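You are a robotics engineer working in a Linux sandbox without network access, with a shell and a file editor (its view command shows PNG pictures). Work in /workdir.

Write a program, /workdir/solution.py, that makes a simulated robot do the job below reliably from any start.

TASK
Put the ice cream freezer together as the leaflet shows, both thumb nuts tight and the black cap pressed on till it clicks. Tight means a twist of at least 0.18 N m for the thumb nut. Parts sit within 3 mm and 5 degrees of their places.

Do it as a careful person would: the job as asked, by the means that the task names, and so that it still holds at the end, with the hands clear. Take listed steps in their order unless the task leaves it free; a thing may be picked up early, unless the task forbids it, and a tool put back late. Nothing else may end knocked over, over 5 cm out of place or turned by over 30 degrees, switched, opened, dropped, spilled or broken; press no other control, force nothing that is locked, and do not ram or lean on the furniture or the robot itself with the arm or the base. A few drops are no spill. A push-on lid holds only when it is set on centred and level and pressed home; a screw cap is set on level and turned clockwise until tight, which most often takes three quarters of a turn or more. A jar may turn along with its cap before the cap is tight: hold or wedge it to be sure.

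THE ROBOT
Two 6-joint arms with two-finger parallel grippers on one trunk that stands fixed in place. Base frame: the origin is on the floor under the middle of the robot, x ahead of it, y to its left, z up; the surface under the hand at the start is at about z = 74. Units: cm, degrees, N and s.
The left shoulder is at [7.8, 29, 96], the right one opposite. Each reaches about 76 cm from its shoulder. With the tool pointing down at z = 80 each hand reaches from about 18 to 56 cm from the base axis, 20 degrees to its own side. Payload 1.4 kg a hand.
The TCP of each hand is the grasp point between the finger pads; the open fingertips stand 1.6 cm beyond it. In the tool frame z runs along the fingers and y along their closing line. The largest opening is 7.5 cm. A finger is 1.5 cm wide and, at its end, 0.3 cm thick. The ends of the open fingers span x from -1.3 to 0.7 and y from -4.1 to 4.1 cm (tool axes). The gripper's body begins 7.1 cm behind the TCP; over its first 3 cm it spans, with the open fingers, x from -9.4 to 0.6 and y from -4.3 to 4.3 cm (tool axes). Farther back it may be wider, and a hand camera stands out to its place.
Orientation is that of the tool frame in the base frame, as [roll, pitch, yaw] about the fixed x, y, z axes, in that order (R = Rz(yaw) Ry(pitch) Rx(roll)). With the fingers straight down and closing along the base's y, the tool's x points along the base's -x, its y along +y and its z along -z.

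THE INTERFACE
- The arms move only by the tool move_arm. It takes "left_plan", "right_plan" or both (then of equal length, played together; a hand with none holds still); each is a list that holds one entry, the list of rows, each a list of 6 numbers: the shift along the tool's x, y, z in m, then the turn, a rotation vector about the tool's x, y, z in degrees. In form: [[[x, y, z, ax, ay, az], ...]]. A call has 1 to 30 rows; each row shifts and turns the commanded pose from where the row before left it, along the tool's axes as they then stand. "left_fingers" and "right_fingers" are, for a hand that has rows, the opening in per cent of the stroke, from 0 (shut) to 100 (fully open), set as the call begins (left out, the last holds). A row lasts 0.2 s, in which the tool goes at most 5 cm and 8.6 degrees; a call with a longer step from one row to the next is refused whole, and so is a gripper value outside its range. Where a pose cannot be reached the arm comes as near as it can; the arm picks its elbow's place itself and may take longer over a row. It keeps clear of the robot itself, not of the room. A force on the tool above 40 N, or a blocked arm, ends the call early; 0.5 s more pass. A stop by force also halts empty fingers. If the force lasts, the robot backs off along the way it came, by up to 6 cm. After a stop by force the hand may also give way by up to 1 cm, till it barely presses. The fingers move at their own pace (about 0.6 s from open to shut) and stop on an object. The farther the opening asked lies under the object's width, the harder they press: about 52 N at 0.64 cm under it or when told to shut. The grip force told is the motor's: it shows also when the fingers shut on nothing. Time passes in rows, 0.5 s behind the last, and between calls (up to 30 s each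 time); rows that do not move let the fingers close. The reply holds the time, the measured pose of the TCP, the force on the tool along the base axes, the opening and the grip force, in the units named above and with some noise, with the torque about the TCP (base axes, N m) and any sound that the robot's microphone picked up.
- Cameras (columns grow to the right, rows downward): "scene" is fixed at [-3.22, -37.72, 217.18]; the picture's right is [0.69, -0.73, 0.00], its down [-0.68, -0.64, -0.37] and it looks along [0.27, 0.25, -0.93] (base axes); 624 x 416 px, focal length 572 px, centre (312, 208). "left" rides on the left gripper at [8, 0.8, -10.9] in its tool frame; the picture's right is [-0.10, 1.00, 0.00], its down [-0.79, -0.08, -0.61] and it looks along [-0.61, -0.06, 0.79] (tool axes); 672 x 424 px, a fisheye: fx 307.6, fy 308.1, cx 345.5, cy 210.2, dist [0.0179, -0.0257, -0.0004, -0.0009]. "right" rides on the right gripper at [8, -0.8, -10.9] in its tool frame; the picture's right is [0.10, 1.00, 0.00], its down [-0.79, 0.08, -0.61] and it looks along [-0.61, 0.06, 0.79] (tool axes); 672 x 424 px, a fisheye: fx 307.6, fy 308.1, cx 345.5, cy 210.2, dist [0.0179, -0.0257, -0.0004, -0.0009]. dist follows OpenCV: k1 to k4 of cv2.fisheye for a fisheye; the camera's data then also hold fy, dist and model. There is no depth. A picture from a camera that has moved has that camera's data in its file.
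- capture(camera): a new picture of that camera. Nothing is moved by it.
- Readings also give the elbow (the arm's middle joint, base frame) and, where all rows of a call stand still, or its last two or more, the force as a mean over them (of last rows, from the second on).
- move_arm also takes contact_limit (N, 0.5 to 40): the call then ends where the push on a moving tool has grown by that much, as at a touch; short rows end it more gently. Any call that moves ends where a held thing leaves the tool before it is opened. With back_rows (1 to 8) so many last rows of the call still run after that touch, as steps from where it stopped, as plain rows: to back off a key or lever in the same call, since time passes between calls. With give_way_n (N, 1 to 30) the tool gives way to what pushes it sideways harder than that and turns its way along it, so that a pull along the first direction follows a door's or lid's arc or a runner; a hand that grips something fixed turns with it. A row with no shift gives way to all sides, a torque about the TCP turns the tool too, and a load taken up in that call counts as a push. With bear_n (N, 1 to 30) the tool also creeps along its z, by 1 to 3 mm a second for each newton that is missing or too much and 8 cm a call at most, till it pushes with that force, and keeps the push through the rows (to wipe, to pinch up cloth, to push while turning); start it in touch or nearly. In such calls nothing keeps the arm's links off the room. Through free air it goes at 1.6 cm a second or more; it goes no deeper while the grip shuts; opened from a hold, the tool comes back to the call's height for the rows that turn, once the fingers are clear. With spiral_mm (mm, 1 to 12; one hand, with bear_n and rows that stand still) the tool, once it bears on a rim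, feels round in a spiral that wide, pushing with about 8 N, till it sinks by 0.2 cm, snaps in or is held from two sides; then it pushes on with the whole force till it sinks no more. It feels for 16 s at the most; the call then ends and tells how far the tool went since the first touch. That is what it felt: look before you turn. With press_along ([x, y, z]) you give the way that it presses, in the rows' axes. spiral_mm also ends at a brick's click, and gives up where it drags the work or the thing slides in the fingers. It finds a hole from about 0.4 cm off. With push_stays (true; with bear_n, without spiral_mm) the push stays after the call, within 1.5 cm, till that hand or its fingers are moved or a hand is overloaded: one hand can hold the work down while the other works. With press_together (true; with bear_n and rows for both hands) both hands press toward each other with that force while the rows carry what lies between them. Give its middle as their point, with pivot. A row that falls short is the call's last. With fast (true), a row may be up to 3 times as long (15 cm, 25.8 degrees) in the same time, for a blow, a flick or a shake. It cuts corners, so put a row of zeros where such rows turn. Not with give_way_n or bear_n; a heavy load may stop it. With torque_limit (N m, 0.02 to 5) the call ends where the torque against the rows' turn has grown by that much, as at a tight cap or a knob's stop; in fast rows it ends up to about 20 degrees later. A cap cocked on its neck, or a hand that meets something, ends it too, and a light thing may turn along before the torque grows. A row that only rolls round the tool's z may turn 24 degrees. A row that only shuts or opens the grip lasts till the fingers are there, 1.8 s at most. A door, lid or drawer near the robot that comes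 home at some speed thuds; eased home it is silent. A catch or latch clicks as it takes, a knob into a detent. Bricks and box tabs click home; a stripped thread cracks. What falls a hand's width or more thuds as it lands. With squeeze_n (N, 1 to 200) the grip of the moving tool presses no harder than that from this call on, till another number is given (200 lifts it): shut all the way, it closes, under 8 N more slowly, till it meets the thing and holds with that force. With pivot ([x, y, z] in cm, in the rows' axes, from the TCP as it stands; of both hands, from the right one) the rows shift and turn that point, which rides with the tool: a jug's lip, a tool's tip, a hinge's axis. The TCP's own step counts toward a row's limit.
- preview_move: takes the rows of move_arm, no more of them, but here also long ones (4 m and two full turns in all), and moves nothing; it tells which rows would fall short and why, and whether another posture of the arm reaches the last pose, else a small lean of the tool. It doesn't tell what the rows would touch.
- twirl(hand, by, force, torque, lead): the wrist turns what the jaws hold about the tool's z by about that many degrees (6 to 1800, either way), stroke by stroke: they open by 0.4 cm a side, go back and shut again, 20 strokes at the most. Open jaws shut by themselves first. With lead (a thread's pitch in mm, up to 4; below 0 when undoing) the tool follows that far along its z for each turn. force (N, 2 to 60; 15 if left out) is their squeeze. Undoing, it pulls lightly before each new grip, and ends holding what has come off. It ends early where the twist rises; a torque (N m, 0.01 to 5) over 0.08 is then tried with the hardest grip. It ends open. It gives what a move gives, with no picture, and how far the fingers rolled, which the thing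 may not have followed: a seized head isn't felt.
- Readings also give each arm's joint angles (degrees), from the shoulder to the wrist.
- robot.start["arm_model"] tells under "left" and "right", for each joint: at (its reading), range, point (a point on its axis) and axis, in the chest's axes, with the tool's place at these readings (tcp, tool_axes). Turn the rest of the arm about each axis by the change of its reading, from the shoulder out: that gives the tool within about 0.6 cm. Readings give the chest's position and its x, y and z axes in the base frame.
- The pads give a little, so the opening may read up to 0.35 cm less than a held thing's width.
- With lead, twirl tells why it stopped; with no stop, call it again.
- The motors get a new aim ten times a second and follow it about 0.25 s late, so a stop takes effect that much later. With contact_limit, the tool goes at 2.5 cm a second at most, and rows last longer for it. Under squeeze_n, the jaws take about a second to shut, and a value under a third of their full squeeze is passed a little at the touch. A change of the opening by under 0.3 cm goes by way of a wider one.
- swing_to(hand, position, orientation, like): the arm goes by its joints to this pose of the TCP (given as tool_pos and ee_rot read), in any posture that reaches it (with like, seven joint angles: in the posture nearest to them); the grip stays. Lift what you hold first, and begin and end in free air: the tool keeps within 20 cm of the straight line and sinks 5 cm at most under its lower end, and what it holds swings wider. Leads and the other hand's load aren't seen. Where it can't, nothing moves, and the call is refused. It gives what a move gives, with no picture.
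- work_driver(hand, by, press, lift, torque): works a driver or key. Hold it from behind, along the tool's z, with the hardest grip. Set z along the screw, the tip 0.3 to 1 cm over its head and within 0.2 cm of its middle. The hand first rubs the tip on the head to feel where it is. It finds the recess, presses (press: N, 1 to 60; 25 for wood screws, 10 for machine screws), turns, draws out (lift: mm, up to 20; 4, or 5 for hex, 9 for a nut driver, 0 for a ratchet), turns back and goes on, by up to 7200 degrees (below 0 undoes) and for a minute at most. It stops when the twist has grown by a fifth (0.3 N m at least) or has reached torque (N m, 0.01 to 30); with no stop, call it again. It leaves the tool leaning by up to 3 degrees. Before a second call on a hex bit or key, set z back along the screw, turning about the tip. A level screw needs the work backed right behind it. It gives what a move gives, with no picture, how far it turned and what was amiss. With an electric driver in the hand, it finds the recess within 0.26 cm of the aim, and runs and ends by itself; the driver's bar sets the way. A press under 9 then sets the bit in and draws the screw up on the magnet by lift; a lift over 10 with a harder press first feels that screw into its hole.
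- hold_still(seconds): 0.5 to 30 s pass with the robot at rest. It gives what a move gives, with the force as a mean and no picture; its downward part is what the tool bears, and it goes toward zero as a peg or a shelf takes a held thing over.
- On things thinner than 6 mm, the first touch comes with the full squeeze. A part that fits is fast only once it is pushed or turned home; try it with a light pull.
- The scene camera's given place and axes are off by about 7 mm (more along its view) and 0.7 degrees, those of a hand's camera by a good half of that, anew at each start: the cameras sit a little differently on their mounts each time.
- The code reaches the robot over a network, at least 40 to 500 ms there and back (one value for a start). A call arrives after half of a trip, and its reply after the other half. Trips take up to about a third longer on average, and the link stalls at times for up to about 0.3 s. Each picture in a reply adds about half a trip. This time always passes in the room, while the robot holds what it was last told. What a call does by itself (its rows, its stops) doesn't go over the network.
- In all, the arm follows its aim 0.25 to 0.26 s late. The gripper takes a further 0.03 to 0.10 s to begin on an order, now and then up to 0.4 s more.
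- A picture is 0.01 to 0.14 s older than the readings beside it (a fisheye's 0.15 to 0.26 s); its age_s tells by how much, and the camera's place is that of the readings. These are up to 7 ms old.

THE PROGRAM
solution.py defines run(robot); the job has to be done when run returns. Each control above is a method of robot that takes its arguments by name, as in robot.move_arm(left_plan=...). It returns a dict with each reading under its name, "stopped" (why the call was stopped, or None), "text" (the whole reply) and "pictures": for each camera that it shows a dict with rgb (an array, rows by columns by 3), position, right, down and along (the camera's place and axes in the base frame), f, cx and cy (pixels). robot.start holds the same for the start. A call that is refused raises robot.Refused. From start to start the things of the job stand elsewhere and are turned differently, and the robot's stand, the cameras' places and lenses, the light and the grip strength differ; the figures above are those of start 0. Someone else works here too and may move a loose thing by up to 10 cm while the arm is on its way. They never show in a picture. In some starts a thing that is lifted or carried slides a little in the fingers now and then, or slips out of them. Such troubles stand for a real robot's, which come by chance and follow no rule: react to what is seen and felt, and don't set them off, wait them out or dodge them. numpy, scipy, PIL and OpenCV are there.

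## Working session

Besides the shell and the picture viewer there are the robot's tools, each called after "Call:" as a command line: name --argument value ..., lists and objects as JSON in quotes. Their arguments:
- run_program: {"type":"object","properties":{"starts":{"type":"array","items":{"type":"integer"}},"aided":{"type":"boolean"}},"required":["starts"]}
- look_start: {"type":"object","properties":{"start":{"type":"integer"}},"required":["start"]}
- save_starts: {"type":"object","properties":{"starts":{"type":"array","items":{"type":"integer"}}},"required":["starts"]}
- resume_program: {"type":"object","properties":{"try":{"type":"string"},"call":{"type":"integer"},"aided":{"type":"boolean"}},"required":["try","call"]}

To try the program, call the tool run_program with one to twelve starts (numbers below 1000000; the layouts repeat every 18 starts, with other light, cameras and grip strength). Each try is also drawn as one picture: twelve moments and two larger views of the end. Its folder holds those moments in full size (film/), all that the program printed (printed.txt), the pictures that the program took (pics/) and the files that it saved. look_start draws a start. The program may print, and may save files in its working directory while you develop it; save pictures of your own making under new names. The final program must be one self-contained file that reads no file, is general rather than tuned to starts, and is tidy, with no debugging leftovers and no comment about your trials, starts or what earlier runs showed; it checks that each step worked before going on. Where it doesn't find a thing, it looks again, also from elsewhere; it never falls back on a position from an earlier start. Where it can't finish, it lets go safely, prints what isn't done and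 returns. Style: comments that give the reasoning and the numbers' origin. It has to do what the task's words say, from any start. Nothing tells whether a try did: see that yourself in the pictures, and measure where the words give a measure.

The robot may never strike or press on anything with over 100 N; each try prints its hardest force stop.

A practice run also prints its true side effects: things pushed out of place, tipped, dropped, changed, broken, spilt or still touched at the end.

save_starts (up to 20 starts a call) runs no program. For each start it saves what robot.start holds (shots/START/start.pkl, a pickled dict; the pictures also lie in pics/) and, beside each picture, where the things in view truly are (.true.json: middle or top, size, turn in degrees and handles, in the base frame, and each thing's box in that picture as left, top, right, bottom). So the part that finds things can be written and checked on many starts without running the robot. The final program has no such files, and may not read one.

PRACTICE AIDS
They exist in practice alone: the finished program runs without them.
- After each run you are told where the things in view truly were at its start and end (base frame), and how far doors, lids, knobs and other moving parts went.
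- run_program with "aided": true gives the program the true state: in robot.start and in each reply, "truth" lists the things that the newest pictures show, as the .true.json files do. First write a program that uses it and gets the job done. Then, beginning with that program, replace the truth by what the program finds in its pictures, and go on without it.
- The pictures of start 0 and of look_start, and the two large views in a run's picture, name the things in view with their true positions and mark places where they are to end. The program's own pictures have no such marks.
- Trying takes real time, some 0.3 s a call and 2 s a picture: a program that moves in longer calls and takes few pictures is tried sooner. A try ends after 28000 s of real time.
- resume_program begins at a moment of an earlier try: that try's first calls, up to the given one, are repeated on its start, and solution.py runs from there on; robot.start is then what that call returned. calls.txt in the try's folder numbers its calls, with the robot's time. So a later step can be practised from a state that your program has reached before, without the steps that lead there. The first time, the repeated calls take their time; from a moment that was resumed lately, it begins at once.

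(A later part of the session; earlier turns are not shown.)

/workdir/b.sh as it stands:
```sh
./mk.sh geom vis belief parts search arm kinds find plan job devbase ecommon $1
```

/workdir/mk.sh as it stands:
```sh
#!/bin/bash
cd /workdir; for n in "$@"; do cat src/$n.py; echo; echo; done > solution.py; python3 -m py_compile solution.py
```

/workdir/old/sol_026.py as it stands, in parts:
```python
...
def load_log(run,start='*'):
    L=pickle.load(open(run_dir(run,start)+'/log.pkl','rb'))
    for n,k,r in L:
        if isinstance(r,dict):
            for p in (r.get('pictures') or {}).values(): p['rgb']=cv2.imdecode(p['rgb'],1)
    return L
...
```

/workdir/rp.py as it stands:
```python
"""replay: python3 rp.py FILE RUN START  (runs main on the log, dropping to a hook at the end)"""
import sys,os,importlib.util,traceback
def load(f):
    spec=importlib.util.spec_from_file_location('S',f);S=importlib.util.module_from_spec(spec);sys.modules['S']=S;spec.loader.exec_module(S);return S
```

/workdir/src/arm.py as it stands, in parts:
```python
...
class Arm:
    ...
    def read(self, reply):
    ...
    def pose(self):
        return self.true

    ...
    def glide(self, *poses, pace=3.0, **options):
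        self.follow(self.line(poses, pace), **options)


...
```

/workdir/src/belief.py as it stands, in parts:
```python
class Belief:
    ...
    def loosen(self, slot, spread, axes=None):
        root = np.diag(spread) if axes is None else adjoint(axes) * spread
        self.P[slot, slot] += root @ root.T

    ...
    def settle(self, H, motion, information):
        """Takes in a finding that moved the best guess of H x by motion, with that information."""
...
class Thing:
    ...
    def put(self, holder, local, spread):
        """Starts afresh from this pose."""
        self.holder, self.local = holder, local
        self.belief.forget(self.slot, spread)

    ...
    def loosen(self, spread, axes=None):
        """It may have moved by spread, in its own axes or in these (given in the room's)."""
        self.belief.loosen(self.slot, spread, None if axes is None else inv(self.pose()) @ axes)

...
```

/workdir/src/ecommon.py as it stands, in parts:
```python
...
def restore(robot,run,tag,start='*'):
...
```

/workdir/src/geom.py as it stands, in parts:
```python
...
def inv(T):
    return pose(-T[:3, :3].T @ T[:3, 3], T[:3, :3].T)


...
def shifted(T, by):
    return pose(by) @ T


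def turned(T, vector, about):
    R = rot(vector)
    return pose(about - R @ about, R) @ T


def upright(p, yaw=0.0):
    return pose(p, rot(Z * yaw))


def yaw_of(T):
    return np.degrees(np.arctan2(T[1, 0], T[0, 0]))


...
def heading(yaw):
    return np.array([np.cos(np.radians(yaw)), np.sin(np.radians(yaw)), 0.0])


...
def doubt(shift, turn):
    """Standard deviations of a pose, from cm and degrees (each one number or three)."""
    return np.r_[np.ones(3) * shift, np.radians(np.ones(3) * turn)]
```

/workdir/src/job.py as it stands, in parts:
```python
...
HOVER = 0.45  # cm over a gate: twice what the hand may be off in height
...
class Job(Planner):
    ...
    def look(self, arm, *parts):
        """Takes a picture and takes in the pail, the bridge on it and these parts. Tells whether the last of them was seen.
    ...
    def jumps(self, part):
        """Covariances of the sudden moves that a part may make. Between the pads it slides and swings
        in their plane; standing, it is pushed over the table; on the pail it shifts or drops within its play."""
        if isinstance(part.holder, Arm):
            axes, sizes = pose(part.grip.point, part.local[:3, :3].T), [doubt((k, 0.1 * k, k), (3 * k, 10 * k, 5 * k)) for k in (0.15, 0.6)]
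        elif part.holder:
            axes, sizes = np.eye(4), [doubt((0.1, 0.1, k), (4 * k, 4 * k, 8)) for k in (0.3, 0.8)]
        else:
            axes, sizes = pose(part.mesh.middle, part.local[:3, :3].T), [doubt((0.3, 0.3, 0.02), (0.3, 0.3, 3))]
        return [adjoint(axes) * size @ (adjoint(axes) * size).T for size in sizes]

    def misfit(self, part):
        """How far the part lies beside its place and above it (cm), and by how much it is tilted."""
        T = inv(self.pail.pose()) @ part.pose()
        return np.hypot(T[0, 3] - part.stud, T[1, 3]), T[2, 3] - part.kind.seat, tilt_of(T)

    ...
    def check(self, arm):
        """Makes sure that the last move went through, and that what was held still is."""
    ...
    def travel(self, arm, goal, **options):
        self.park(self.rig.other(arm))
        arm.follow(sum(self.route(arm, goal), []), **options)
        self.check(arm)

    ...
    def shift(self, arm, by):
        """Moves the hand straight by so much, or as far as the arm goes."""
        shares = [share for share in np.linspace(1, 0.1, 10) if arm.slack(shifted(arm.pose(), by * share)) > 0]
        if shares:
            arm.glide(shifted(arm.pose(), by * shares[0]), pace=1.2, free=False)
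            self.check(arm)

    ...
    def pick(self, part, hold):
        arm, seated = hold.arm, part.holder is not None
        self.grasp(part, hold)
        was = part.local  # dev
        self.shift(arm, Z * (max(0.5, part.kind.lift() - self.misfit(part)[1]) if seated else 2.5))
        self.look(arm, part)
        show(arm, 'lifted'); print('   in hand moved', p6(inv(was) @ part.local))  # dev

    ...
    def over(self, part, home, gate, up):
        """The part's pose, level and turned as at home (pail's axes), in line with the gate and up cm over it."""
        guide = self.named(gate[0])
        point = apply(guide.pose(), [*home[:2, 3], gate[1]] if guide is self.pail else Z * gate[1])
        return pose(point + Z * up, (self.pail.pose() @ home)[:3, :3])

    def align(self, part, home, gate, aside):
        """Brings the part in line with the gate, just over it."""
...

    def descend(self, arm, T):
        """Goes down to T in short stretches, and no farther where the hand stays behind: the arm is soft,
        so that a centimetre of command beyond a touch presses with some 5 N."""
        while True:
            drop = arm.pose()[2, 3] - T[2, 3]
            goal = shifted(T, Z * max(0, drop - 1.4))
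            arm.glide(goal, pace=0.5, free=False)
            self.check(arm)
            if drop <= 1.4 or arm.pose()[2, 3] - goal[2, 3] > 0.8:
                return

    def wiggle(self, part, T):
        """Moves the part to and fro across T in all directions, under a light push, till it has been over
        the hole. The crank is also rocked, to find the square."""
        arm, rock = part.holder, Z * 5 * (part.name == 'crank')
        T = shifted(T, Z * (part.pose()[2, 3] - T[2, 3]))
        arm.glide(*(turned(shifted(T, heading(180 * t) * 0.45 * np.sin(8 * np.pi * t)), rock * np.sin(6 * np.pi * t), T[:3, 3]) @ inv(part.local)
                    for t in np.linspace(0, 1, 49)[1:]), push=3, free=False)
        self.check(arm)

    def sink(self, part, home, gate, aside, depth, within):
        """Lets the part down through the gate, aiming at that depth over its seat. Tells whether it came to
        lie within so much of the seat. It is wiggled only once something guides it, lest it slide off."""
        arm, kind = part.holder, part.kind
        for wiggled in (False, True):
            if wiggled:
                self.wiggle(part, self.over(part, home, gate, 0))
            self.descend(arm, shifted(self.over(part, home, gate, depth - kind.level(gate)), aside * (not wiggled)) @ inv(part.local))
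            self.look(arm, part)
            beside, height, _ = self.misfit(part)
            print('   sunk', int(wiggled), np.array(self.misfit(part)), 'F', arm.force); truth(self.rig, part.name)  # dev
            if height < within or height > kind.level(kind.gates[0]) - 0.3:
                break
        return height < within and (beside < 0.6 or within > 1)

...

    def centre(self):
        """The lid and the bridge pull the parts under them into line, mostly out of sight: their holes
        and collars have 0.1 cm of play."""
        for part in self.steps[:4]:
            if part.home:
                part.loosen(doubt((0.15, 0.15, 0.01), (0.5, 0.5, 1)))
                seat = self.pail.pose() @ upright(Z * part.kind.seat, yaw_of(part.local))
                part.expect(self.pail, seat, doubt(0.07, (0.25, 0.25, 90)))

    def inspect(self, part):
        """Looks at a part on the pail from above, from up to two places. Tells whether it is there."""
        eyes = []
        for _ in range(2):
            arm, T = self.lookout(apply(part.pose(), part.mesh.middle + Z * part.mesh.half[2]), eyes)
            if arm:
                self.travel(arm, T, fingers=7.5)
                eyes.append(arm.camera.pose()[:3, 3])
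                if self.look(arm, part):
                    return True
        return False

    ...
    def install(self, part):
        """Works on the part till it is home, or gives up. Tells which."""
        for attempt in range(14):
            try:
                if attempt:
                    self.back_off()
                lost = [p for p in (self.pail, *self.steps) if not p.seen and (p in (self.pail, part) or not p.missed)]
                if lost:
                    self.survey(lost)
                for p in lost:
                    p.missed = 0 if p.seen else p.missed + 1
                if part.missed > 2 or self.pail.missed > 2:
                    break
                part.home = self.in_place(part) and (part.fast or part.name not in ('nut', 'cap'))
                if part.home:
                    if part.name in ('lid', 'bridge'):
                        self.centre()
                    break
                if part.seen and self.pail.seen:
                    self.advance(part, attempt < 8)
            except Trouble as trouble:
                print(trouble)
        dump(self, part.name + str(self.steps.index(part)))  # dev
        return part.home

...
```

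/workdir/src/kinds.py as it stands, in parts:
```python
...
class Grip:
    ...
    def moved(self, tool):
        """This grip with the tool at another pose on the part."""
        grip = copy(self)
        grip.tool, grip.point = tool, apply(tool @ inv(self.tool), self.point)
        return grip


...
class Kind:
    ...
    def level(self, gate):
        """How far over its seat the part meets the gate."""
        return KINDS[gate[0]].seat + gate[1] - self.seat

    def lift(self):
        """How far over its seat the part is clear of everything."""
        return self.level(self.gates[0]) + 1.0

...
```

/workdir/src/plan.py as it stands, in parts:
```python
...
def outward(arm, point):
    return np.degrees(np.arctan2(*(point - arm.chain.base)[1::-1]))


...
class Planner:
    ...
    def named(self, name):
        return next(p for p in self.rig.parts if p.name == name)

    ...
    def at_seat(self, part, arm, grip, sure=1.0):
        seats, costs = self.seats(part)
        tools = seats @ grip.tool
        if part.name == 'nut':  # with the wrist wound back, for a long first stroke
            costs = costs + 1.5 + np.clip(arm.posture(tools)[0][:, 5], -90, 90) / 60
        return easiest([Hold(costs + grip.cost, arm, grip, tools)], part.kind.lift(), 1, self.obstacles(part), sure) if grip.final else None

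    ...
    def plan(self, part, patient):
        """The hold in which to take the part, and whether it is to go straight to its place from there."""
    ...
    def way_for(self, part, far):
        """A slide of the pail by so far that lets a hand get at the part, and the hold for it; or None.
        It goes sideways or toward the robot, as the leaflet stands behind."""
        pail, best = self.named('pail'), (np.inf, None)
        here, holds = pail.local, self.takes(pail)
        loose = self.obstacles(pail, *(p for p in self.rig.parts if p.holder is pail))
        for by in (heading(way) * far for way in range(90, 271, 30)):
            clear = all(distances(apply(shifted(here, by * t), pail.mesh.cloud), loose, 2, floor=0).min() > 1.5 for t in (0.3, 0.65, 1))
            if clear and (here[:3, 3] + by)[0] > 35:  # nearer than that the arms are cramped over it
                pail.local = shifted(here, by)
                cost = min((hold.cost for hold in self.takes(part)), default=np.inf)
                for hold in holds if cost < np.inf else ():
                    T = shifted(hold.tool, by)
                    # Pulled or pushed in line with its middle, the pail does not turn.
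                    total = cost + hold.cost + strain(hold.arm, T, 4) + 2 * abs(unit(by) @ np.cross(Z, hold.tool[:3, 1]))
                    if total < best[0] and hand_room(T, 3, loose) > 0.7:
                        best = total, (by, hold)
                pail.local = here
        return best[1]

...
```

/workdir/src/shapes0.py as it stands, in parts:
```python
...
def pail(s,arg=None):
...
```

View /workdir/v.png

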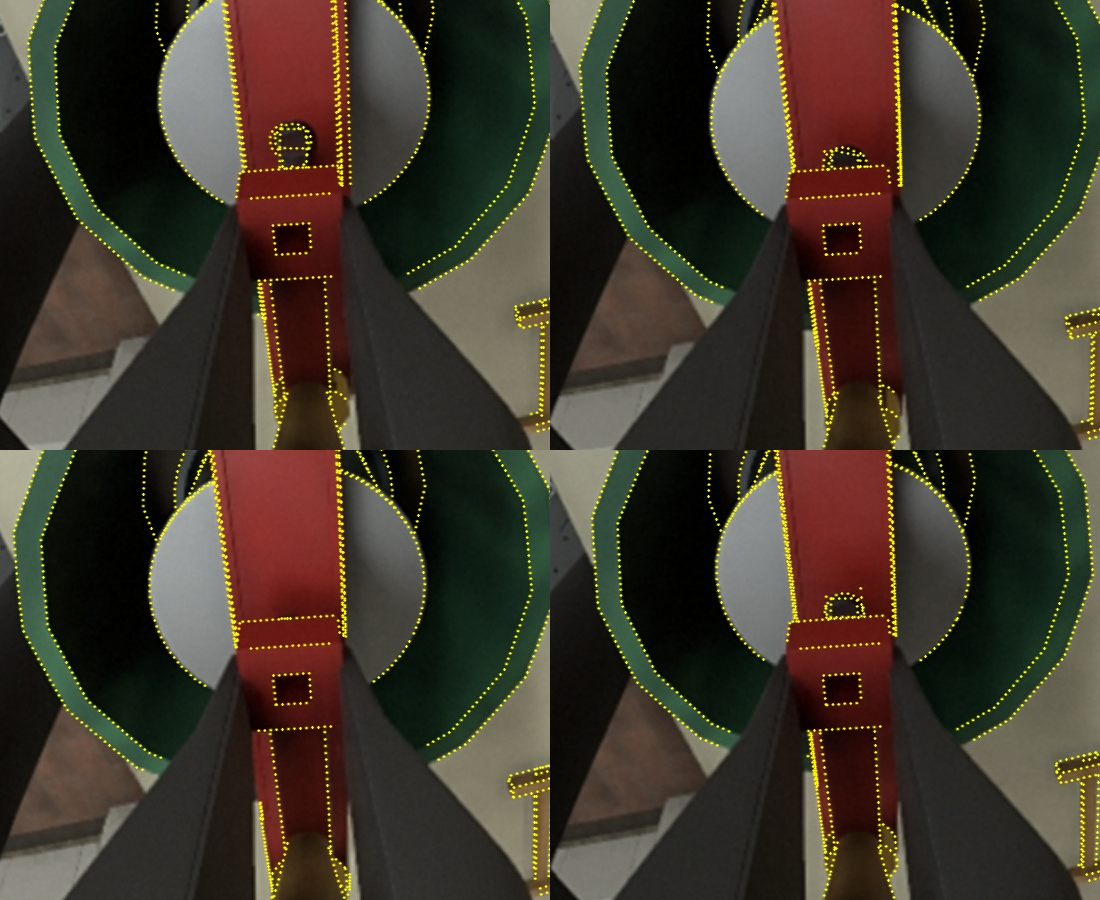

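```bash
cd /workdir && grep '=== state' runs/026_start8/dbg.txt runs/026_start6/dbg.txt runs/026_start11/dbg.txt| cut -d/ -f2- | tr '\n' ';'; cat > ed.py <<'E'
def sub(f,a,b,n=1):
    f='src/%s.py'%f;s=open(f).read();assert s.count(a)>=1,(f,a);open(f,'w').write(s.replace(a,b,n))
def between(f,a,b,new):
    f='src/%s.py'%f;s=open(f).read();i=s.index(a);j=s.index(b,i);open(f,'w').write(s[:i]+new+s[j:])
E
python3 - <<'E'
from ed import *
sub('job',"""        elif part.holder:
            axes, sizes = np.eye(4), [doubt((0.1, 0.1, k)""","""        elif part.home:
            axes, sizes = np.eye(4), [] if self.named('bridge').home else [doubt((0.1, 0.1, 0.02), (0.7, 0.7, 5))]
        elif part.holder:
            axes, sizes = np.eye(4), [doubt((0.1, 0.1, k)""")
between('job',"    def centre(self):","    def inspect(",'''    def settle(self):
        """Each new part shifts those under it within their play, about 0.1 cm, and mostly out of sight: the
        lid pulls the dasher in line with itself, and so does the bridge, which then keeps it there."""
        canister, dasher, lid, bridge = self.steps[:4]
        for part in (canister, lid, bridge):
            if part.home:
                part.loosen(doubt((0.05, 0.05, 0.01), (0.1, 0.1, 0.3)))
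        if lid.home:
            guide = bridge if bridge.home else lid
            yaw = yaw_of(inv(guide.pose()) @ dasher.pose())
            dasher.put(guide, upright(Z * (dasher.kind.seat - guide.kind.seat), yaw), doubt((0.06, 0.06, 0.04), (0.1, 0.1, 4)))

''')
sub('job',"""                    if part.name in ('lid', 'bridge'):
                        self.centre()
""","""                    self.settle()
""")
sub('plan',"if p.holder is pail))","if p.holder))")
between('job',"    def descend(self","    def sink(",'''    def descend(self, arm, T):
        """Goes down to T in short steps, and no farther once the hand stays behind. The arm is soft: a
        centimetre of command beyond a touch presses with some 5 N, and slides the hand outward."""
        drop = arm.pose()[2, 3] - T[2, 3]
        for up in np.linspace(drop, 0, int(max(0, drop) / 0.6) + 2)[1:]:
            arm.glide(shifted(T, Z * up), free=False)
            self.check(arm)
            if arm.pose()[2, 3] - T[2, 3] - up > 0.6:
                break

    def wiggle(self, part, T, reach=0.4, rows=60, top=0.3, deep=0.6):
        """Lets the part sink slowly past the height at which it was caught, while it goes to and fro across T in
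        all directions. Only in the first light touch does it still slide freely. The crank is also rocked."""
        arm, rock = part.holder, Z * 5 * (part.name == 'crank')
        poses = [shifted(T, heading(300 * t) * reach * np.sin(rows / 5 * np.pi * t) + Z * (top - (top + deep) * t)) for t in np.linspace(0, 1, rows + 1)[1:]]
        arm.glide(*(turned(U, rock * np.sin(0.4 * i), U[:3, 3]) @ inv(part.local) for i, U in enumerate(poses)), free=False)
        self.check(arm)

''')
E
cat > src/e11.py <<'E'
def cycles(job,part,hold,plan):
    arm,kind=hold.arm,part.kind
    home=inv(job.pail.pose())@hold.tool@part.local
    job.travel(arm,shifted(hold.tool,Z*kind.lift()))
    gate=kind.gates[0]
    for i,(how,off) in enumerate(plan):
        aside=heading(137*i)*off
        job.align(part,home,gate,aside)
        if len(kind.gates)>1:
            job.descend(arm,job.over(part,home,gate,kind.level(kind.gates[1])+HOVER-kind.level(gate))@inv(part.local))
            job.align(part,home,kind.gates[1],aside)
        g=kind.gates[-1];out=[]
        def state():
            job.look(arm,part);out.append(np.array(job.misfit(part)));return out[-1][1]
        def down(): job.descend(arm,shifted(job.over(part,home,g,END-kind.level(g)),aside)@inv(part.local))
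        if how=='rose':
            job.wiggle(part,shifted(job.over(part,home,g,0.05),aside));h=state()
            if h<kind.level(g)-0.2: down();h=state()
        else: down();h=state()
        for k in range(3):
            if END+0.6<h<kind.level(g)-0.3:
                out.append('w');job.wiggle(part,job.over(part,home,g,h-kind.level(g)),reach=0.6)
                h0=h;h=state()
                if h<h0-0.2: down();h=state()
        print('CYCLE',part.name,how,off,*out,'F',arm.force,'bias',arm.bias)
        job.shift(arm,Z*(kind.lift()-h))
def main(robot,start):
    global END
    tag,name,END={8:('nut5','crank',-0.4),6:('lid2','bridge',-0.4)}[start]
    job=restore(robot,26,tag,start);job.settle()
    part=job.named(name);hold,direct=job.plan(part,True);job.pick(part,hold)
    hold=job.at_seat(part,part.holder,part.grip.moved(inv(part.local)),sure=0.3)
    cycles(job,part,hold,[('dip',0)]*6+([('rose',0),('rose',0.15),('rose',0.25)]*3 if name=='crank' else [('dip',0.05)]*4))
E
./b.sh e11
```

```text
026_start8/dbg.txt:=== state begun at call 3;026_start8/dbg.txt:=== state canister_over at call 16;026_start8/dbg.txt:=== state canister0 at call 41;026_start8/dbg.txt:=== state dasher_over at call 52;026_start8/dbg.txt:=== state dasher1 at call 70;026_start8/dbg.txt:=== state lid_over at call 82;026_start8/dbg.txt:=== state lid2 at call 108;026_start8/dbg.txt:=== state bridge_over at call 119;026_start8/dbg.txt:=== state bridge3 at call 138;026_start8/dbg.txt:=== state nut_over at call 150;026_start8/dbg.txt:=== state nut4 at call 280;026_start8/dbg.txt:=== state nut_over at call 293;026_start8/dbg.txt:=== state nut5 at call 473;026_start8/dbg.txt:=== state crank_over at call 485;026_start8/dbg.txt:=== state crank_over at call 549;026_start8/dbg.txt:=== state crank_over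 at call 606;026_start8/dbg.txt:=== state crank6 at call 640;026_start8/dbg.txt:=== state cap_over at call 666;026_start8/dbg.txt:=== state cap_over at call 745;026_start8/dbg.txt:=== state cap7 at call 813;026_start6/dbg.txt:=== state begun at call 3;026_start6/dbg.txt:=== state canister_over at call 14;026_start6/dbg.txt:=== state canister0 at call 40;026_start6/dbg.txt:=== state dasher_over at call 53;026_start6/dbg.txt:=== state dasher1 at call 74;026_start6/dbg.txt:=== state lid_over at call 85;026_start6/dbg.txt:=== state lid2 at call 104;026_start6/dbg.txt:=== state bridge_over at call 117;026_start6/dbg.txt:=== state bridge3 at call 199;026_start6/dbg.txt:=== state nut_over at call 213;026_start6/dbg.txt:=== state nut4 at call 317;026_start6/dbg.txt:=== state nut_over at call 328;026_start6/dbg.txt:=== state nut5 at call 426;026_start6/dbg.txt:=== state crank_over at call 438;026_start6/dbg.txt:=== state crank6 at call 451;026_start6/dbg.txt:=== state cap_over at call 464;026_start6/dbg.txt:=== state cap7 at call 477;026_start11/dbg.txt:=== state begun at call 6;026_start11/dbg.txt:=== state canister_over at call 19;026_start11/dbg.txt:=== state canister0 at call 40;026_start11/dbg.txt:=== state dasher_over at call 53;026_start11/dbg.txt:=== state dasher1 at call 75;026_start11/dbg.txt:=== state lid_over at call 88;026_start11/dbg.txt:=== state lid2 at call 112;026_start11/dbg.txt:=== state bridge_over at call 127;026_start11/dbg.txt:=== state bridge3 at call 160;026_start11/dbg.txt:=== state nut_over at call 173;026_start11/dbg.txt:=== state nut4 at call 277;026_start11/dbg.txt:=== state nut_over at call 289;026_start11/dbg.txt:=== state nut5 at call 387;026_start11/dbg.txt:=== state crank_over at call 399;026_start11/dbg.txt:=== state crank_over at call 468;026_start11/dbg.txt:===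 state crank_over at call 533;026_start11/dbg.txt:=== state crank_over at call 602;026_start11/dbg.txt:=== state crank_over at call 665;026_start11/dbg.txt:=== state crank_over at call 717;026_start11/dbg.txt:=== state crank_over at call 771;026_start11/dbg.txt:=== state crank_over at call 837;026_start11/dbg.txt:=== state crank6 at call 885;026_start11/dbg.txt:=== state cap_over at call 898;026_start11/dbg.txt:=== state cap7 at call 911;
```

Call:
resume_program --try "026_start8" --call 473 --aided true

```text
start 8: the program ran to its end; ended at 1524 s after 221 calls; force stops 0; side effects: churn crank is still touched; picture: runs/027_start8/film.png
truly, at the start (base frame, cm): freezer pail middle [53.6, 18.9, 81.9], turned 135.0 degrees; cream canister middle [54.3, 52.6, 79.6], turned 144.0 degrees; dasher middle [31.6, 33.9, 81.9], turned 99.0 degrees; canister lid middle [32.2, 52.2, 75.2], turned 20.0 degrees; bridge middle [55.8, -14.5, 75.7], turned -80.0 degrees; crank middle [30.1, 12.4, 76.5], turned -65.0 degrees; thumb nut middle [35.9, 2.9, 74.7], turned -105.0 degrees; thumb nut middle [46.5, 0.4, 74.7], turned 112.0 degrees; crank cap middle [37.3, -1.5, 74.9], turned 176.0 degrees
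truly, at the end (base frame, cm): freezer pail middle [53.6, 18.9, 81.9], turned 135.0 degrees; cream canister middle [53.7, 18.9, 80.8], turned 114.0 degrees; dasher middle [53.7, 19.0, 83.5], turned 45.0 degrees; canister lid middle [53.7, 19.0, 87.0], turned -39.0 degrees; bridge middle [53.7, 19.0, 88.8], turned -45.0 degrees; crank middle [56.0, 21.4, 94.6], turned 40.0 degrees; thumb nut middle [60.6, 11.9, 89.8], turned -143.0 degrees; thumb nut middle [46.6, 25.9, 89.8], turned 42.0 degrees; crank cap middle [37.3, -1.5, 74.9], turned 176.0 degrees; leaflet middle [83.3, 27.5, 87.3], turned -85.0 degrees; bridge rest middle [55.8, -14.5, 74.6], turned -80.0 degrees
```

Call:
resume_program --try "026_start6" --call 104 --aided true

```text
start 6: the program ran to its end; ended at 507 s after 201 calls; force stops 0; side effects: churn bridge is still touched; picture: runs/028_start6/film.png
truly, at the start (base frame, cm): freezer pail middle [40.7, 18.0, 81.9], turned -86.0 degrees; cream canister middle [45.6, 38.3, 79.6], turned -39.0 degrees; dasher middle [57.1, 16.8, 81.9], turned 116.0 degrees; canister lid middle [29.3, 43.4, 75.2], turned 89.0 degrees; bridge middle [54.7, -17.1, 75.7], turned -91.0 degrees; crank middle [33.3, 0.8, 76.5], turned -3.0 degrees; thumb nut middle [36.8, -7.8, 74.7], turned 104.0 degrees; thumb nut middle [24.8, -25.8, 74.7], turned -34.0 degrees; crank cap middle [27.3, 13.6, 74.9], turned 55.0 degrees; bridge rest middle [54.7, -17.1, 74.6], turned -91.0 degrees
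truly, at the end (base frame, cm): freezer pail middle [40.7, 18.0, 81.9], turned -86.0 degrees; cream canister middle [40.8, 18.0, 80.8], turned -76.0 degrees; dasher middle [40.7, 18.0, 83.5], turned 94.0 degrees; canister lid middle [40.7, 17.9, 87.0], turned 57.0 degrees; bridge middle [40.8, 18.3, 93.1], turned -86.0 degrees; crank middle [33.3, 0.8, 76.5], turned -3.0 degrees; thumb nut middle [36.8, -7.8, 74.7], turned 104.0 degrees; thumb nut middle [24.8, -25.8, 74.7], turned -34.0 degrees; crank cap middle [27.3, 13.6, 74.9], turned 55.0 degrees; leaflet middle [76.2, 5.0, 87.3], turned -86.0 degrees; bridge rest middle [54.7, -17.1, 74.6], turned -91.0 degrees
```

```bash
cd /workdir; grep -h CYCLE runs/027_start8/dbg.txt runs/028_start6/dbg.txt | cut -c1-230; echo; sed -n '/^PICK crank/,$p' runs/027_start8/dbg.txt | grep -v '  see' | cut -c1-150 | head -50
```

```text
CYCLE crank dip 0 [0.22 1.33 0.89] w [0.18 0.46 0.45] [0.13 0.07 0.06] F [0.9 0.5 3.7] bias [-0.24  0.31 -0.98  0.26 -0.28 -0.69]
CYCLE crank dip 0 [0.15 0.07 0.14] F [ 7.2 -2.2  3.1] bias [-0.2   0.17 -1.33  0.58 -0.26 -0.55]
CYCLE crank dip 0 [0.04 0.07 0.19] F [ 9.5 -3.9  3.3] bias [-0.21 -0.09 -0.49  0.01 -0.24 -0.56]
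CYCLE crank dip 0 [0.11 0.05 0.35] F [-1.1 -0.3 -0.3] bias [-0.2  -0.19 -0.42 -0.13 -0.26 -0.68]
CYCLE crank dip 0 [0.13 0.08 0.26] F [ 2.5 -0.8  2.2] bias [-0.19 -0.03 -0.46 -0.23 -0.25 -0.48]
CYCLE crank dip 0 [0.13 0.06 0.16] F [ 8.3 -2.1  2.5] bias [-0.21  0.08 -0.73 -0.03 -0.33 -0.55]
CYCLE crank rose 0 [0.15 1.46 0.3 ] [0.13 0.06 0.21] F [ 7.8 -2.9  5.9] bias [-0.2   0.01 -0.58 -0.17 -0.44 -0.68]
CYCLE crank rose 0.15 [0.14 1.68 0.44] [0.09 0.07 0.33] F [ 2.3 -0.4  3.4] bias [-0.07 -0.11 -0.82  0.04 -0.31 -0.67]
CYCLE crank rose 0.25 [0.66 2.23 0.66] F [-4.7  0.9 -1. ] bias [-0.3  -0.14 -0.9   0.2  -0.33 -0.62]
CYCLE crank rose 0 [0.12 1.61 0.66] [0.08 0.07 0.13] F [ 3.9 -1.6  4.7] bias [-0.12 -0.57  0.15 -0.47 -0.1  -0.64]
CYCLE crank rose 0.15 [0.08 1.47 0.65] [0.15 0.07 0.05] F [ 6.2 -2.8  6.1] bias [-0.23 -0.53  0.15 -0.58 -0.42 -0.86]
CYCLE crank rose 0.25 [0.53 2.23 0.92] F [-8.2  1.7 -1.4] bias [-0.31 -0.46 -0.1  -0.51 -0.48 -0.72]
CYCLE crank rose 0 [0.16 1.45 0.71] [0.12 0.08 0.35] F [ 2.8 -0.6  0.2] bias [-0.25 -0.09 -0.63 -0.24 -0.22 -0.65]
CYCLE crank rose 0.15 [0.21 1.59 0.49] [0.32 1.33 0.41] w [0.07 0.7  0.22] [0.21 0.07 0.16] F [ 3.3 -1.5  4.7] bias [-0.32 -0.14 -0.58 -0.23 -0.35 -0.63]
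CYCLE crank rose 0.25 [0.52 2.23 1.03] F [-6.7  0.7 -1.9] bias [-0.39 -0.51 -0.39 -0.33 -0.5  -0.94]
CYCLE bridge dip 0 [0.15 0.96 0.61] w [0.18 0.96 0.91] w [0.16 0.96 0.61] w [0.17 0.97 0.52] F [5.3 6.1 1. ] bias [-0.1  -0.58 -0.46 -0.63 -0.25 -0.01]
CYCLE bridge dip 0 [0.19 0.94 0.73] w [0.11 0.13 0.42] [0.15 0.05 0.5 ] F [6.5 6.4 0.9] bias [ 0.   -0.7  -0.2  -0.74 -0.34 -0.09]
CYCLE bridge dip 0 [0.12 0.03 0.3 ] F [6.3 6.6 0.3] bias [-0.04 -0.49 -0.35 -1.24 -0.51 -0.12]
CYCLE bridge dip 0 [0.1  0.03 0.34] F [9.2 7.7 2.7] bias [-0.01 -0.84 -0.11 -1.49 -0.4  -0.05]
CYCLE bridge dip 0 [0.15 0.07 0.6 ] F [7.4 6.4 1.5] bias [-0.02 -0.63 -0.22 -1.1  -0.45 -0.06]
CYCLE bridge dip 0 [0.1  0.03 0.22] F [4.3 3.  4. ] bias [-0.05 -0.27 -1.06 -0.74 -0.46 -0.2 ]
CYCLE bridge dip 0.05 [0.17 0.05 0.13] F [6.  5.  1.6] bias [-0.02  0.19 -1.53 -0.17 -0.45 -0.25]
CYCLE bridge dip 0.05 [0.14 0.03 0.44] F [8.4 8.6 1.4] bias [ 0.02 -0.49 -0.73 -0.64 -0.45 -0.27]
CYCLE bridge dip 0.05 [0.13 0.03 0.17] F [ 6.   6.  -0.3] bias [-0.02 -0.17 -1.28 -0.4  -0.47 -0.15]
CYCLE bridge dip 0.05 [0.17 0.08 0.26] F [-2.9 -3.4 -0.3] bias [-0.   -0.21 -1.31 -0.68 -0.63 -0.17]

PICK crank left cost 1.6 lean 24 [28.07 15.36 75.96]
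at grip left # 480 true [28.1  15.39 75.96] err [0.04 0.03 0.01] [ 0.15 -0.23 -0.04] F [-0.2  0.5  1.8] [-0.02  0.02 -0.04] w 4.24 0.1
lifted left # 483 true [27.96 15.47 78.49]  F [-0.3  0.7 -4.2] [ 0.   -0.03 -0.03] w 2.09 54.9
   in hand moved [-0.04 -0.    0.    0.23  0.22 -0.1 ]
   gate dasher 15.8 off [-0.51 -0.17  0.95] [-0.56  0.12 -0.61] F [ 3.1 -2.   1.6]
   gate dasher 15.8 off [-0.32 -0.02 -0.11] [-0.2   0.7   0.21] F [-3.7  1.5 -0.4]
   gate dasher 15.8 off [-0.12  0.03 -0.27] [-0.03  0.48  0.25] F [-7.4  2.1 -2.7]
   gate dasher 15.8 off [ 0.21 -0.02 -0.17] [-0.15 -0.28  0.28] F [-2.4  0.9 -3.4]
   gate dasher 15.8 off [ 0.18 -0.02  0.23] [-0.2  -0.59 -0.16] F [ 8.  -3.1  1. ]
CYCLE crank dip 0 [0.22 1.33 0.89] w [0.18 0.46 0.45] [0.13 0.07 0.06] F [0.9 0.5 3.7] bias [-0.24  0.31 -0.98  0.26 -0.28 -0.69]
   gate dasher 15.8 off [-0.22  0.1   0.28] [ 0.11  0.52 -0.23] F [-8.   2.9 -3.4]
   gate dasher 15.8 off [-0.15  0.07 -0.41] [ 0.13  0.69 -0.08] F [ 3.1 -1.7  1.3]
   gate dasher 15.8 off [ 0.11 -0.   -0.26] [ 0.1  -0.03 -0.04] F [ 7.9 -2.3 -0.7]
CYCLE crank dip 0 [0.15 0.07 0.14] F [ 7.2 -2.2  3.1] bias [-0.2   0.17 -1.33  0.58 -0.26 -0.55]
   gate dasher 15.8 off [-0.01 -0.03  0.63] [0.01 0.14 0.02] F [-8.4  3.5 -3.3]
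   gate dasher 15.8 off [ 0.11 -0.1   0.3 ] [-0.1  -0.16 -0.02] F [ 4.3 -1.7  0.6]
   gate dasher 15.8 off [-0.06 -0.02 -0.09] [0.04 0.25 0.01] F [ 7.2 -2.3  1.1]
CYCLE crank dip 0 [0.04 0.07 0.19] F [ 9.5 -3.9  3.3] bias [-0.21 -0.09 -0.49  0.01 -0.24 -0.56]
   gate dasher 15.8 off [-0.16  0.02  0.74] [-0.13 -0.51 -0.04] F [-8.8  3.  -3. ]
   gate dasher 15.8 off [-0.16  0.04 -0.1 ] [0.16 0.44 0.05] F [-5.9  1.8 -3.2]
   gate dasher 15.8 off [ 0.1  -0.04 -0.11] [-0.03 -0.09  0.12] F [ 5.1 -2.5  1.8]
CYCLE crank dip 0 [0.11 0.05 0.35] F [-1.1 -0.3 -0.3] bias [-0.2  -0.19 -0.42 -0.13 -0.26 -0.68]
   gate dasher 15.8 off [-0.09  0.14  0.58] [-0.05 -0.45 -0.41] F [-6.8  2.4 -3.5]
   gate dasher 15.8 off [-0.09  0.13  0.32] [ 0.05 -0.06 -0.19] F [-3.4  1.6 -1.1]
   gate dasher 15.8 off [-0.01  0.07 -0.12] [ 0.07  0.22 -0.05] F [-5.7  2.7 -1.3]
CYCLE crank dip 0 [0.13 0.08 0.26] F [ 2.5 -0.8  2.2] bias [-0.19 -0.03 -0.46 -0.23 -0.25 -0.48]
   gate dasher 15.8 off [-0.09  0.02  0.52] [ 0.07 -0.26  0.11] F [-7.9  3.9 -2.7]
   gate dasher 15.8 off [-0.03 -0.02 -0.07] [ 0.09 -0.07  0.08] F [0.3 0.8 1.7]
CYCLE crank dip 0 [0.13 0.06 0.16] F [ 8.3 -2.1  2.5] bias [-0.21  0.08 -0.73 -0.03 -0.33 -0.55]
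   gate dasher 15.8 off [-0.12  0.03  0.23] [ 0.06 -0.08  0.12] F [-6.9  2.7 -3.9]
   gate dasher 15.8 off [0.01 0.   0.03] [ 0.12 -0.01  0.19] F [-6.7  1.4 -1.1]
CYCLE crank rose 0 [0.15 1.46 0.3 ] [0.13 0.06 0.21] F [ 7.8 -2.9  5.9] bias [-0.2   0.01 -0.58 -0.17 -0.44 -0.68]
   gate dasher 15.8 off [0.01 0.21 0.38] [-0.15 -0.11  0.02] F [-7.3  2.5 -2.5]
   gate dasher 15.8 off [ 0.05  0.17 -0.18] [-0.13  0.07  0.12] F [ 2.  -0.8  1.3]
   gate dasher 15.8 off [-0.16  0.08 -0.14] [ 0.    0.45 -0.09] F [-7.   4.  -3.6]
   gate dasher 15.8 off [ 0.06 -0.05 -0.05] [0.04 0.01 0.17] F [-5.1  2.  -2.2]
CYCLE crank rose 0.15 [0.14 1.68 0.44] [0.09 0.07 0.33] F [ 2.3 -0.4  3.4] bias [-0.07 -0.11 -0.82  0.04 -0.31 -0.67]
   gate dasher 15.8 off [-0.31 -0.16  0.55] [ 0.31  0.01 -0.37] F [-6.1  2.  -1.7]
   gate dasher 15.8 off [-0.16 -0.23  0.04] [ 0.12  0.31 -0.33] F [-4.   0.1 -1. ]
   gate dasher 15.8 off [ 0.03 -0.23 -0.01] [-0.02 -0.05 -0.24] F [ 0.7 -0.7 -1.3]
   gate dasher 15.8 off [ 0.05 -0.02 -0.25] [-0.03 -0.15 -0.05] F [ 7.6 -2.2  1.5]
CYCLE crank rose 0.25 [0.66 2.23 0.66] F [-4.7  0.9 -1. ] bias [-0.3  -0.14 -0.9   0.2  -0.33 -0.62]
   gate dasher 15.8 off [0.4  0.44 0.55] [ 0.21 -0.31 -4.24] F [-7.2  2.8 -2.7]
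   gate dasher 15.8 off [0.06 0.2  0.07] [-0.26  0.33  0.05] F [-6.4  2.3 -2.6]
   gate dasher 15.8 off [ 0.06 -0.08  0.1 ] [-0.15 -0.01  0.14] F [ 6.4 -1.2  0.3]
CYCLE crank rose 0 [0.12 1.61 0.66] [0.08 0.07 0.13] F [ 3.9 -1.6  4.7] bias [-0.12 -0.57  0.15 -0.47 -0.1  -0.64]
   gate dasher 15.8 off [-0.27  0.11  0.44] [ 0.19 -0.01  0.06] F [-8.4  2.6 -2.2]
   gate dasher 15.8 off [ 0.19 -0.06  0.26] [-0.08 -0.67  0.15] F [-0.4  0.5  0.6]
   gate dasher 15.8 off [-0.25  0.1  -0.14] [0.32 0.51 0.16] F [-0.8  0.3 -0.7]
   gate dasher 15.8 off [-0.02 -0.   -0.13] [0.18 0.12 0.11] F [-7.5  2.8 -3.1]
```

```bash
cd /workdir && tail -62 runs/026_start8/dbg.txt | grep -v 'try' | cut -c1-200 | head -48; cat > t36.py <<'E'
from rp import load
S=load('old/sol_026.py');import numpy as np,pickle
for tag in('crank6','cap_over','cap7'):
    st=pickle.load(open(f'runs/026_start8/state_{tag}.pkl','rb'))
    for m in st['members']:
        if 'bias' in m: print(tag,m['bias'],m['q'],m['errors'][:6])
L=S.load_log(26,8)
for i in range(795,814):
    n,k,r=L[i]
    if n!='capture' and isinstance(r,dict): print(i,len(k.get('left_plan',[[]])[0]),r['left_tool_pos'],r['left_ee_rot'],r['left_contact_force'],r['left_gripper_width'],r['left_joint angles'],r['stopped'])
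E
python3 t36.py | cut -c1-260
```

```text
  see 781 left pail 736:0.82/2.9, bridge 284:0.88/1.5, dasher 25:0.79/0.2J, cap 35:0.93/0.3
   gate dasher 15.8 off [-2.92  0.37 -0.09] [ 1.28  5.85 -0.19] F [-16.7  -0.3  11. ]
  see 783 left pail 726:0.83/3.6, bridge 285:0.86/0.8, dasher 18:0.95/1.5, cap 35:0.99/0.2
   gate dasher 15.8 off [-3.16  0.54 -0.1 ] [ 1.24  6.21 -0.2 ] F [-16.3  -1.5  12.1]
  see 785 left pail 729:0.82/2.9, bridge 287:0.87/1.3, dasher 10:0.80/1.2, cap 35:0.99/0.3
   gate dasher 15.8 off [-4.05  0.94 -0.01] [ 1.2   6.46 -0.14] F [-16.9  -0.9  13.8]
  see 787 left pail 710:0.85/4.0, bridge 290:0.89/1.0J, dasher 10:0.86/0.1J, cap 34:0.93/0.4
   gate dasher 15.8 off [-4.05  0.94 -0.02] [ 1.78  8.43 -0.01] F [-20.6   0.4  13.7]
  see 789 left pail 714:0.87/4.7, bridge 292:0.92/0.5J, cap 34:0.94/0.4
   sunk 0 [ 2.28 -1.2   7.96] F [-9.5 -2.6 24. ]
      truth crank cap [51.6, 19.2, 90.2] -135.0 5 [89.2, 91.2]
  see 790 left pail 737:0.86/1.5, bridge 292:0.89/0.6, dasher!! 9:0.00/0.0, cap 35:0.97/0.4
   gate dasher 15.8 off [-3.78  1.15 -0.05] [1.52 7.77 0.05] F [-9.5 -2.6 24. ]
  see 792 left pail 716:0.86/4.2, bridge 287:0.91/1.0, dasher!! 9:0.00/0.0, cap 35:0.96/0.4
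   gate dasher 15.8 off [-3.78  1.12 -0.06] [1.93 8.31 0.34] F [-24.    3.8  14. ]
  see 794 left pail 724:0.87/3.1, bridge 289:0.93/0.3, dasher!! 9:0.00/0.0, cap 35:0.85/0.4
   gate dasher 15.8 off [-3.77  1.1  -0.08] [2.11 7.94 0.16] F [-11.8   0.2  19.2]
  see 796 left pail 712:0.86/3.4, bridge 292:0.90/0.5, dasher 10:0.80/0.4, cap 34:0.87/0.4
   gate dasher 15.8 off [-3.75  1.11 -0.09] [2.29 8.23 0.12] F [-20.5   1.8  13.5]
  see 798 left pail 743:0.86/1.4, bridge 294:0.90/0.5, dasher 10:0.90/0.4J, cap 32:0.96/2.6J
   gate dasher 15.8 off [-3.58  0.98 -0.3 ] [ 1.64  5.46 -0.13] F [-16.3   0.8  15.9]
  see 800 left pail 710:0.84/4.3, bridge 298:0.88/0.4, cap 33:0.85/1.3
   sunk 0 [ 2.02 -1.47  6.58] F [-8.3 -1.6 22.9]
      truth crank cap [51.6, 19.1, 90.1] -134.0 3 [89.2, 91.1]
  see 801 left pail 746:0.85/1.4, bridge 301:0.88/0.3, dasher!! 7:0.00/0.0, cap 36:0.93/1.2J
   gate dasher 15.8 off [-4.07  0.99  0.1 ] [ 1.48  2.31 -1.68] F [-8.3 -1.6 22.9]
a pose lies beyond the left arm
SET DOWN cap [32.87 30.   74.13  4.09  7.31 59.95] cost 2.1 lean 2
   route short by -0.36252078904162643
  see 804 left pail 337:0.83/5.7J, cap 35:1.00/1.1
   # 805 move_arm stopped in row 13 (left hand): the force on the tool passed its limit at 40 N (the readings are from after the stop); the commanded pose is now the measured one {'stops so far': '1, 
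   # 806 move_arm None {'stops so far': '1, the hardest at 40 N'}
the left arm was stopped: stopped in row 13 (left hand): the force on the tool passed its limit at 40 N (the readings are from after the stop); the commanded pose is now the measured one
SET DOWN cap [37.95 29.97 74.07  1.05  4.32 89.97] cost 1.3 lean 6
   # 807 move_arm None {'stops so far': '1, the hardest at 40 N'}
  see 808 left pail 375:0.88/3.7J, cap 35:0.98/0.9
   # 809 move_arm None {'stops so far': '1, the hardest at 40 N'}
   # 810 move_arm None {'stops so far': '1, the hardest at 40 N'}
   # 811 move_arm stopped in row 1 (left hand): the force on the tool passed its limit at 41 N (the readings are from after the stop); the commanded pose is now the measured one {'stops so far': '2, t
   # 812 move_arm None {'stops so far': '2, the hardest at 41 N'}
  see 813 left pail 405:0.87/4.2, bridge 20:0.79/0.6, cap 67:0.98/1.9
PICK cap left cost 0.7 lean 20 [41.08 31.75 76.05]
no clear way for the left hand
PICK cap left cost 0.7 lean 20 [41.08 31.75 76.05]
no clear way for the left hand
PICK cap left cost 0.7 lean 20 [41.08 31.75 76.05]
no clear way for the left hand
PICK cap left cost 0.7 lean 20 [41.08 31.75 76.05]
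crank6 [-0.09  0.19 -1.15  0.16 -0.36 -0.54] [ 17.16  44.57  49.02  74.24 110.86  60.36] [1.62 0.55 0.1  0.26 0.29 1.66]
crank6 [ 0.03 -0.07  0.13  0.06  0.07  0.26] [-48.36  -1.03  84.64  79.68  89.61   0.04] [ 0.94 -0.65  0.58  1.18  2.47 -4.59]
cap_over [-0.    2.65  0.81  4.8  -1.39 -0.43] [13.74 47.59 51.57 73.74 89.76 -3.53] [1.49 0.44 0.13 0.05 0.3  1.59]
cap_over [ 0.01  0.03  0.13 -0.23 -0.13  0.21] [-46.8    3.62  79.04  80.47  88.56   6.51] [ 0.15  0.65  0.85  0.45  3.04 -5.31]
cap7 [ -0.4    4.78   1.3  -11.4    3.8   -0.6 ] [ -1.65  30.54 117.32  14.11 103.12  28.  ] [1.71 0.23 0.02 0.61 0.23 1.6 ]
cap7 [ 0.01  0.03  0.13 -0.23 -0.13  0.21] [-46.93   3.55  78.98  80.59  88.48   6.59] [ 0.04  0.66  0.86  0.43  3.04 -5.33]
795 6 [52.12, 19.28, 91.09] [178.8, 9.9, 162.4] [-20.5, 1.8, 13.5] 1.74 [13.6, 50.8, 0.0, 46.5, 72.8, 90.5, -3.9] None
797 6 [52.14, 19.26, 91.09] [178.7, 9.9, 162.3] [-16.3, 0.8, 15.9] 1.74 [13.7, 50.9, 0.0, 46.4, 72.8, 90.6, -3.9] None
799 10 [52.21, 19.25, 91.02] [178.7, 8.3, 162.4] [-8.3, -1.6, 22.9] 1.74 [13.7, 54.0, 0.0, 40.9, 76.7, 90.7, -3.9] None
802 5 [52.1, 19.28, 91.24] [178.8, 5.5, 162.5] [-14.2, -0.4, 6.3] 1.74 [13.7, 60.5, 0.0, 28.1, 85.8, 90.8, -3.7] None
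803 28 [40.3, 31.46, 79.02] [-180.0, 17.5, -178.1] [-13.4, 1.8, 25.2] 1.74 [-2.5, 23.6, 0.0, 122.2, 16.6, 89.8, -0.6] None
805 22 [41.18, 31.49, 79.24] [-178.4, 20.9, -179.3] [-2.0, 0.9, 3.0] 1.74 [-3.3, 22.8, 0.0, 123.6, 12.8, 87.4, -2.5] stopped in row 13 (left hand): the force on the tool passed its limit at 40 N (the readings are from after the stop); the commanded pose is now
806 3 [41.2, 31.53, 79.25] [-178.5, 20.9, -179.3] [-3.0, 1.7, 4.2] 1.74 [-3.3, 22.8, 0.0, 123.6, 12.7, 87.6, -2.4] None
807 25 [41.58, 32.04, 75.89] [178.4, 13.4, -148.1] [2.2, -1.4, 16.0] 1.74 [-3.0, 33.9, 0.0, 114.0, 21.1, 97.9, 28.4] None
809 13 [41.6, 32.04, 75.7] [178.8, 14.8, -148.2] [-4.6, -1.1, 29.8] 1.74 [-2.8, 33.3, 0.0, 115.8, 18.5, 98.1, 28.2] None
810 4 [41.74, 32.16, 75.75] [178.3, 15.5, -148.8] [-6.8, -2.9, 28.8] 1.74 [-2.6, 33.3, 0.0, 115.8, 18.1, 98.9, 27.8] None
811 2 [41.33, 32.39, 75.72] [177.0, 14.8, -149.3] [1.4, -0.2, 2.3] 2.58 [-2.6, 33.4, 0.0, 115.5, 19.3, 99.6, 27.4] stopped in row 1 (left hand): the force on the tool passed its limit at 41 N (the readings are from after the stop); the commanded pose is now th
812 6 [43.24, 32.85, 77.09] [177.2, 22.0, -148.8] [1.7, -0.8, -2.5] 2.58 [-1.6, 30.6, 0.0, 117.1, 14.3, 103.1, 28.1] None
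```

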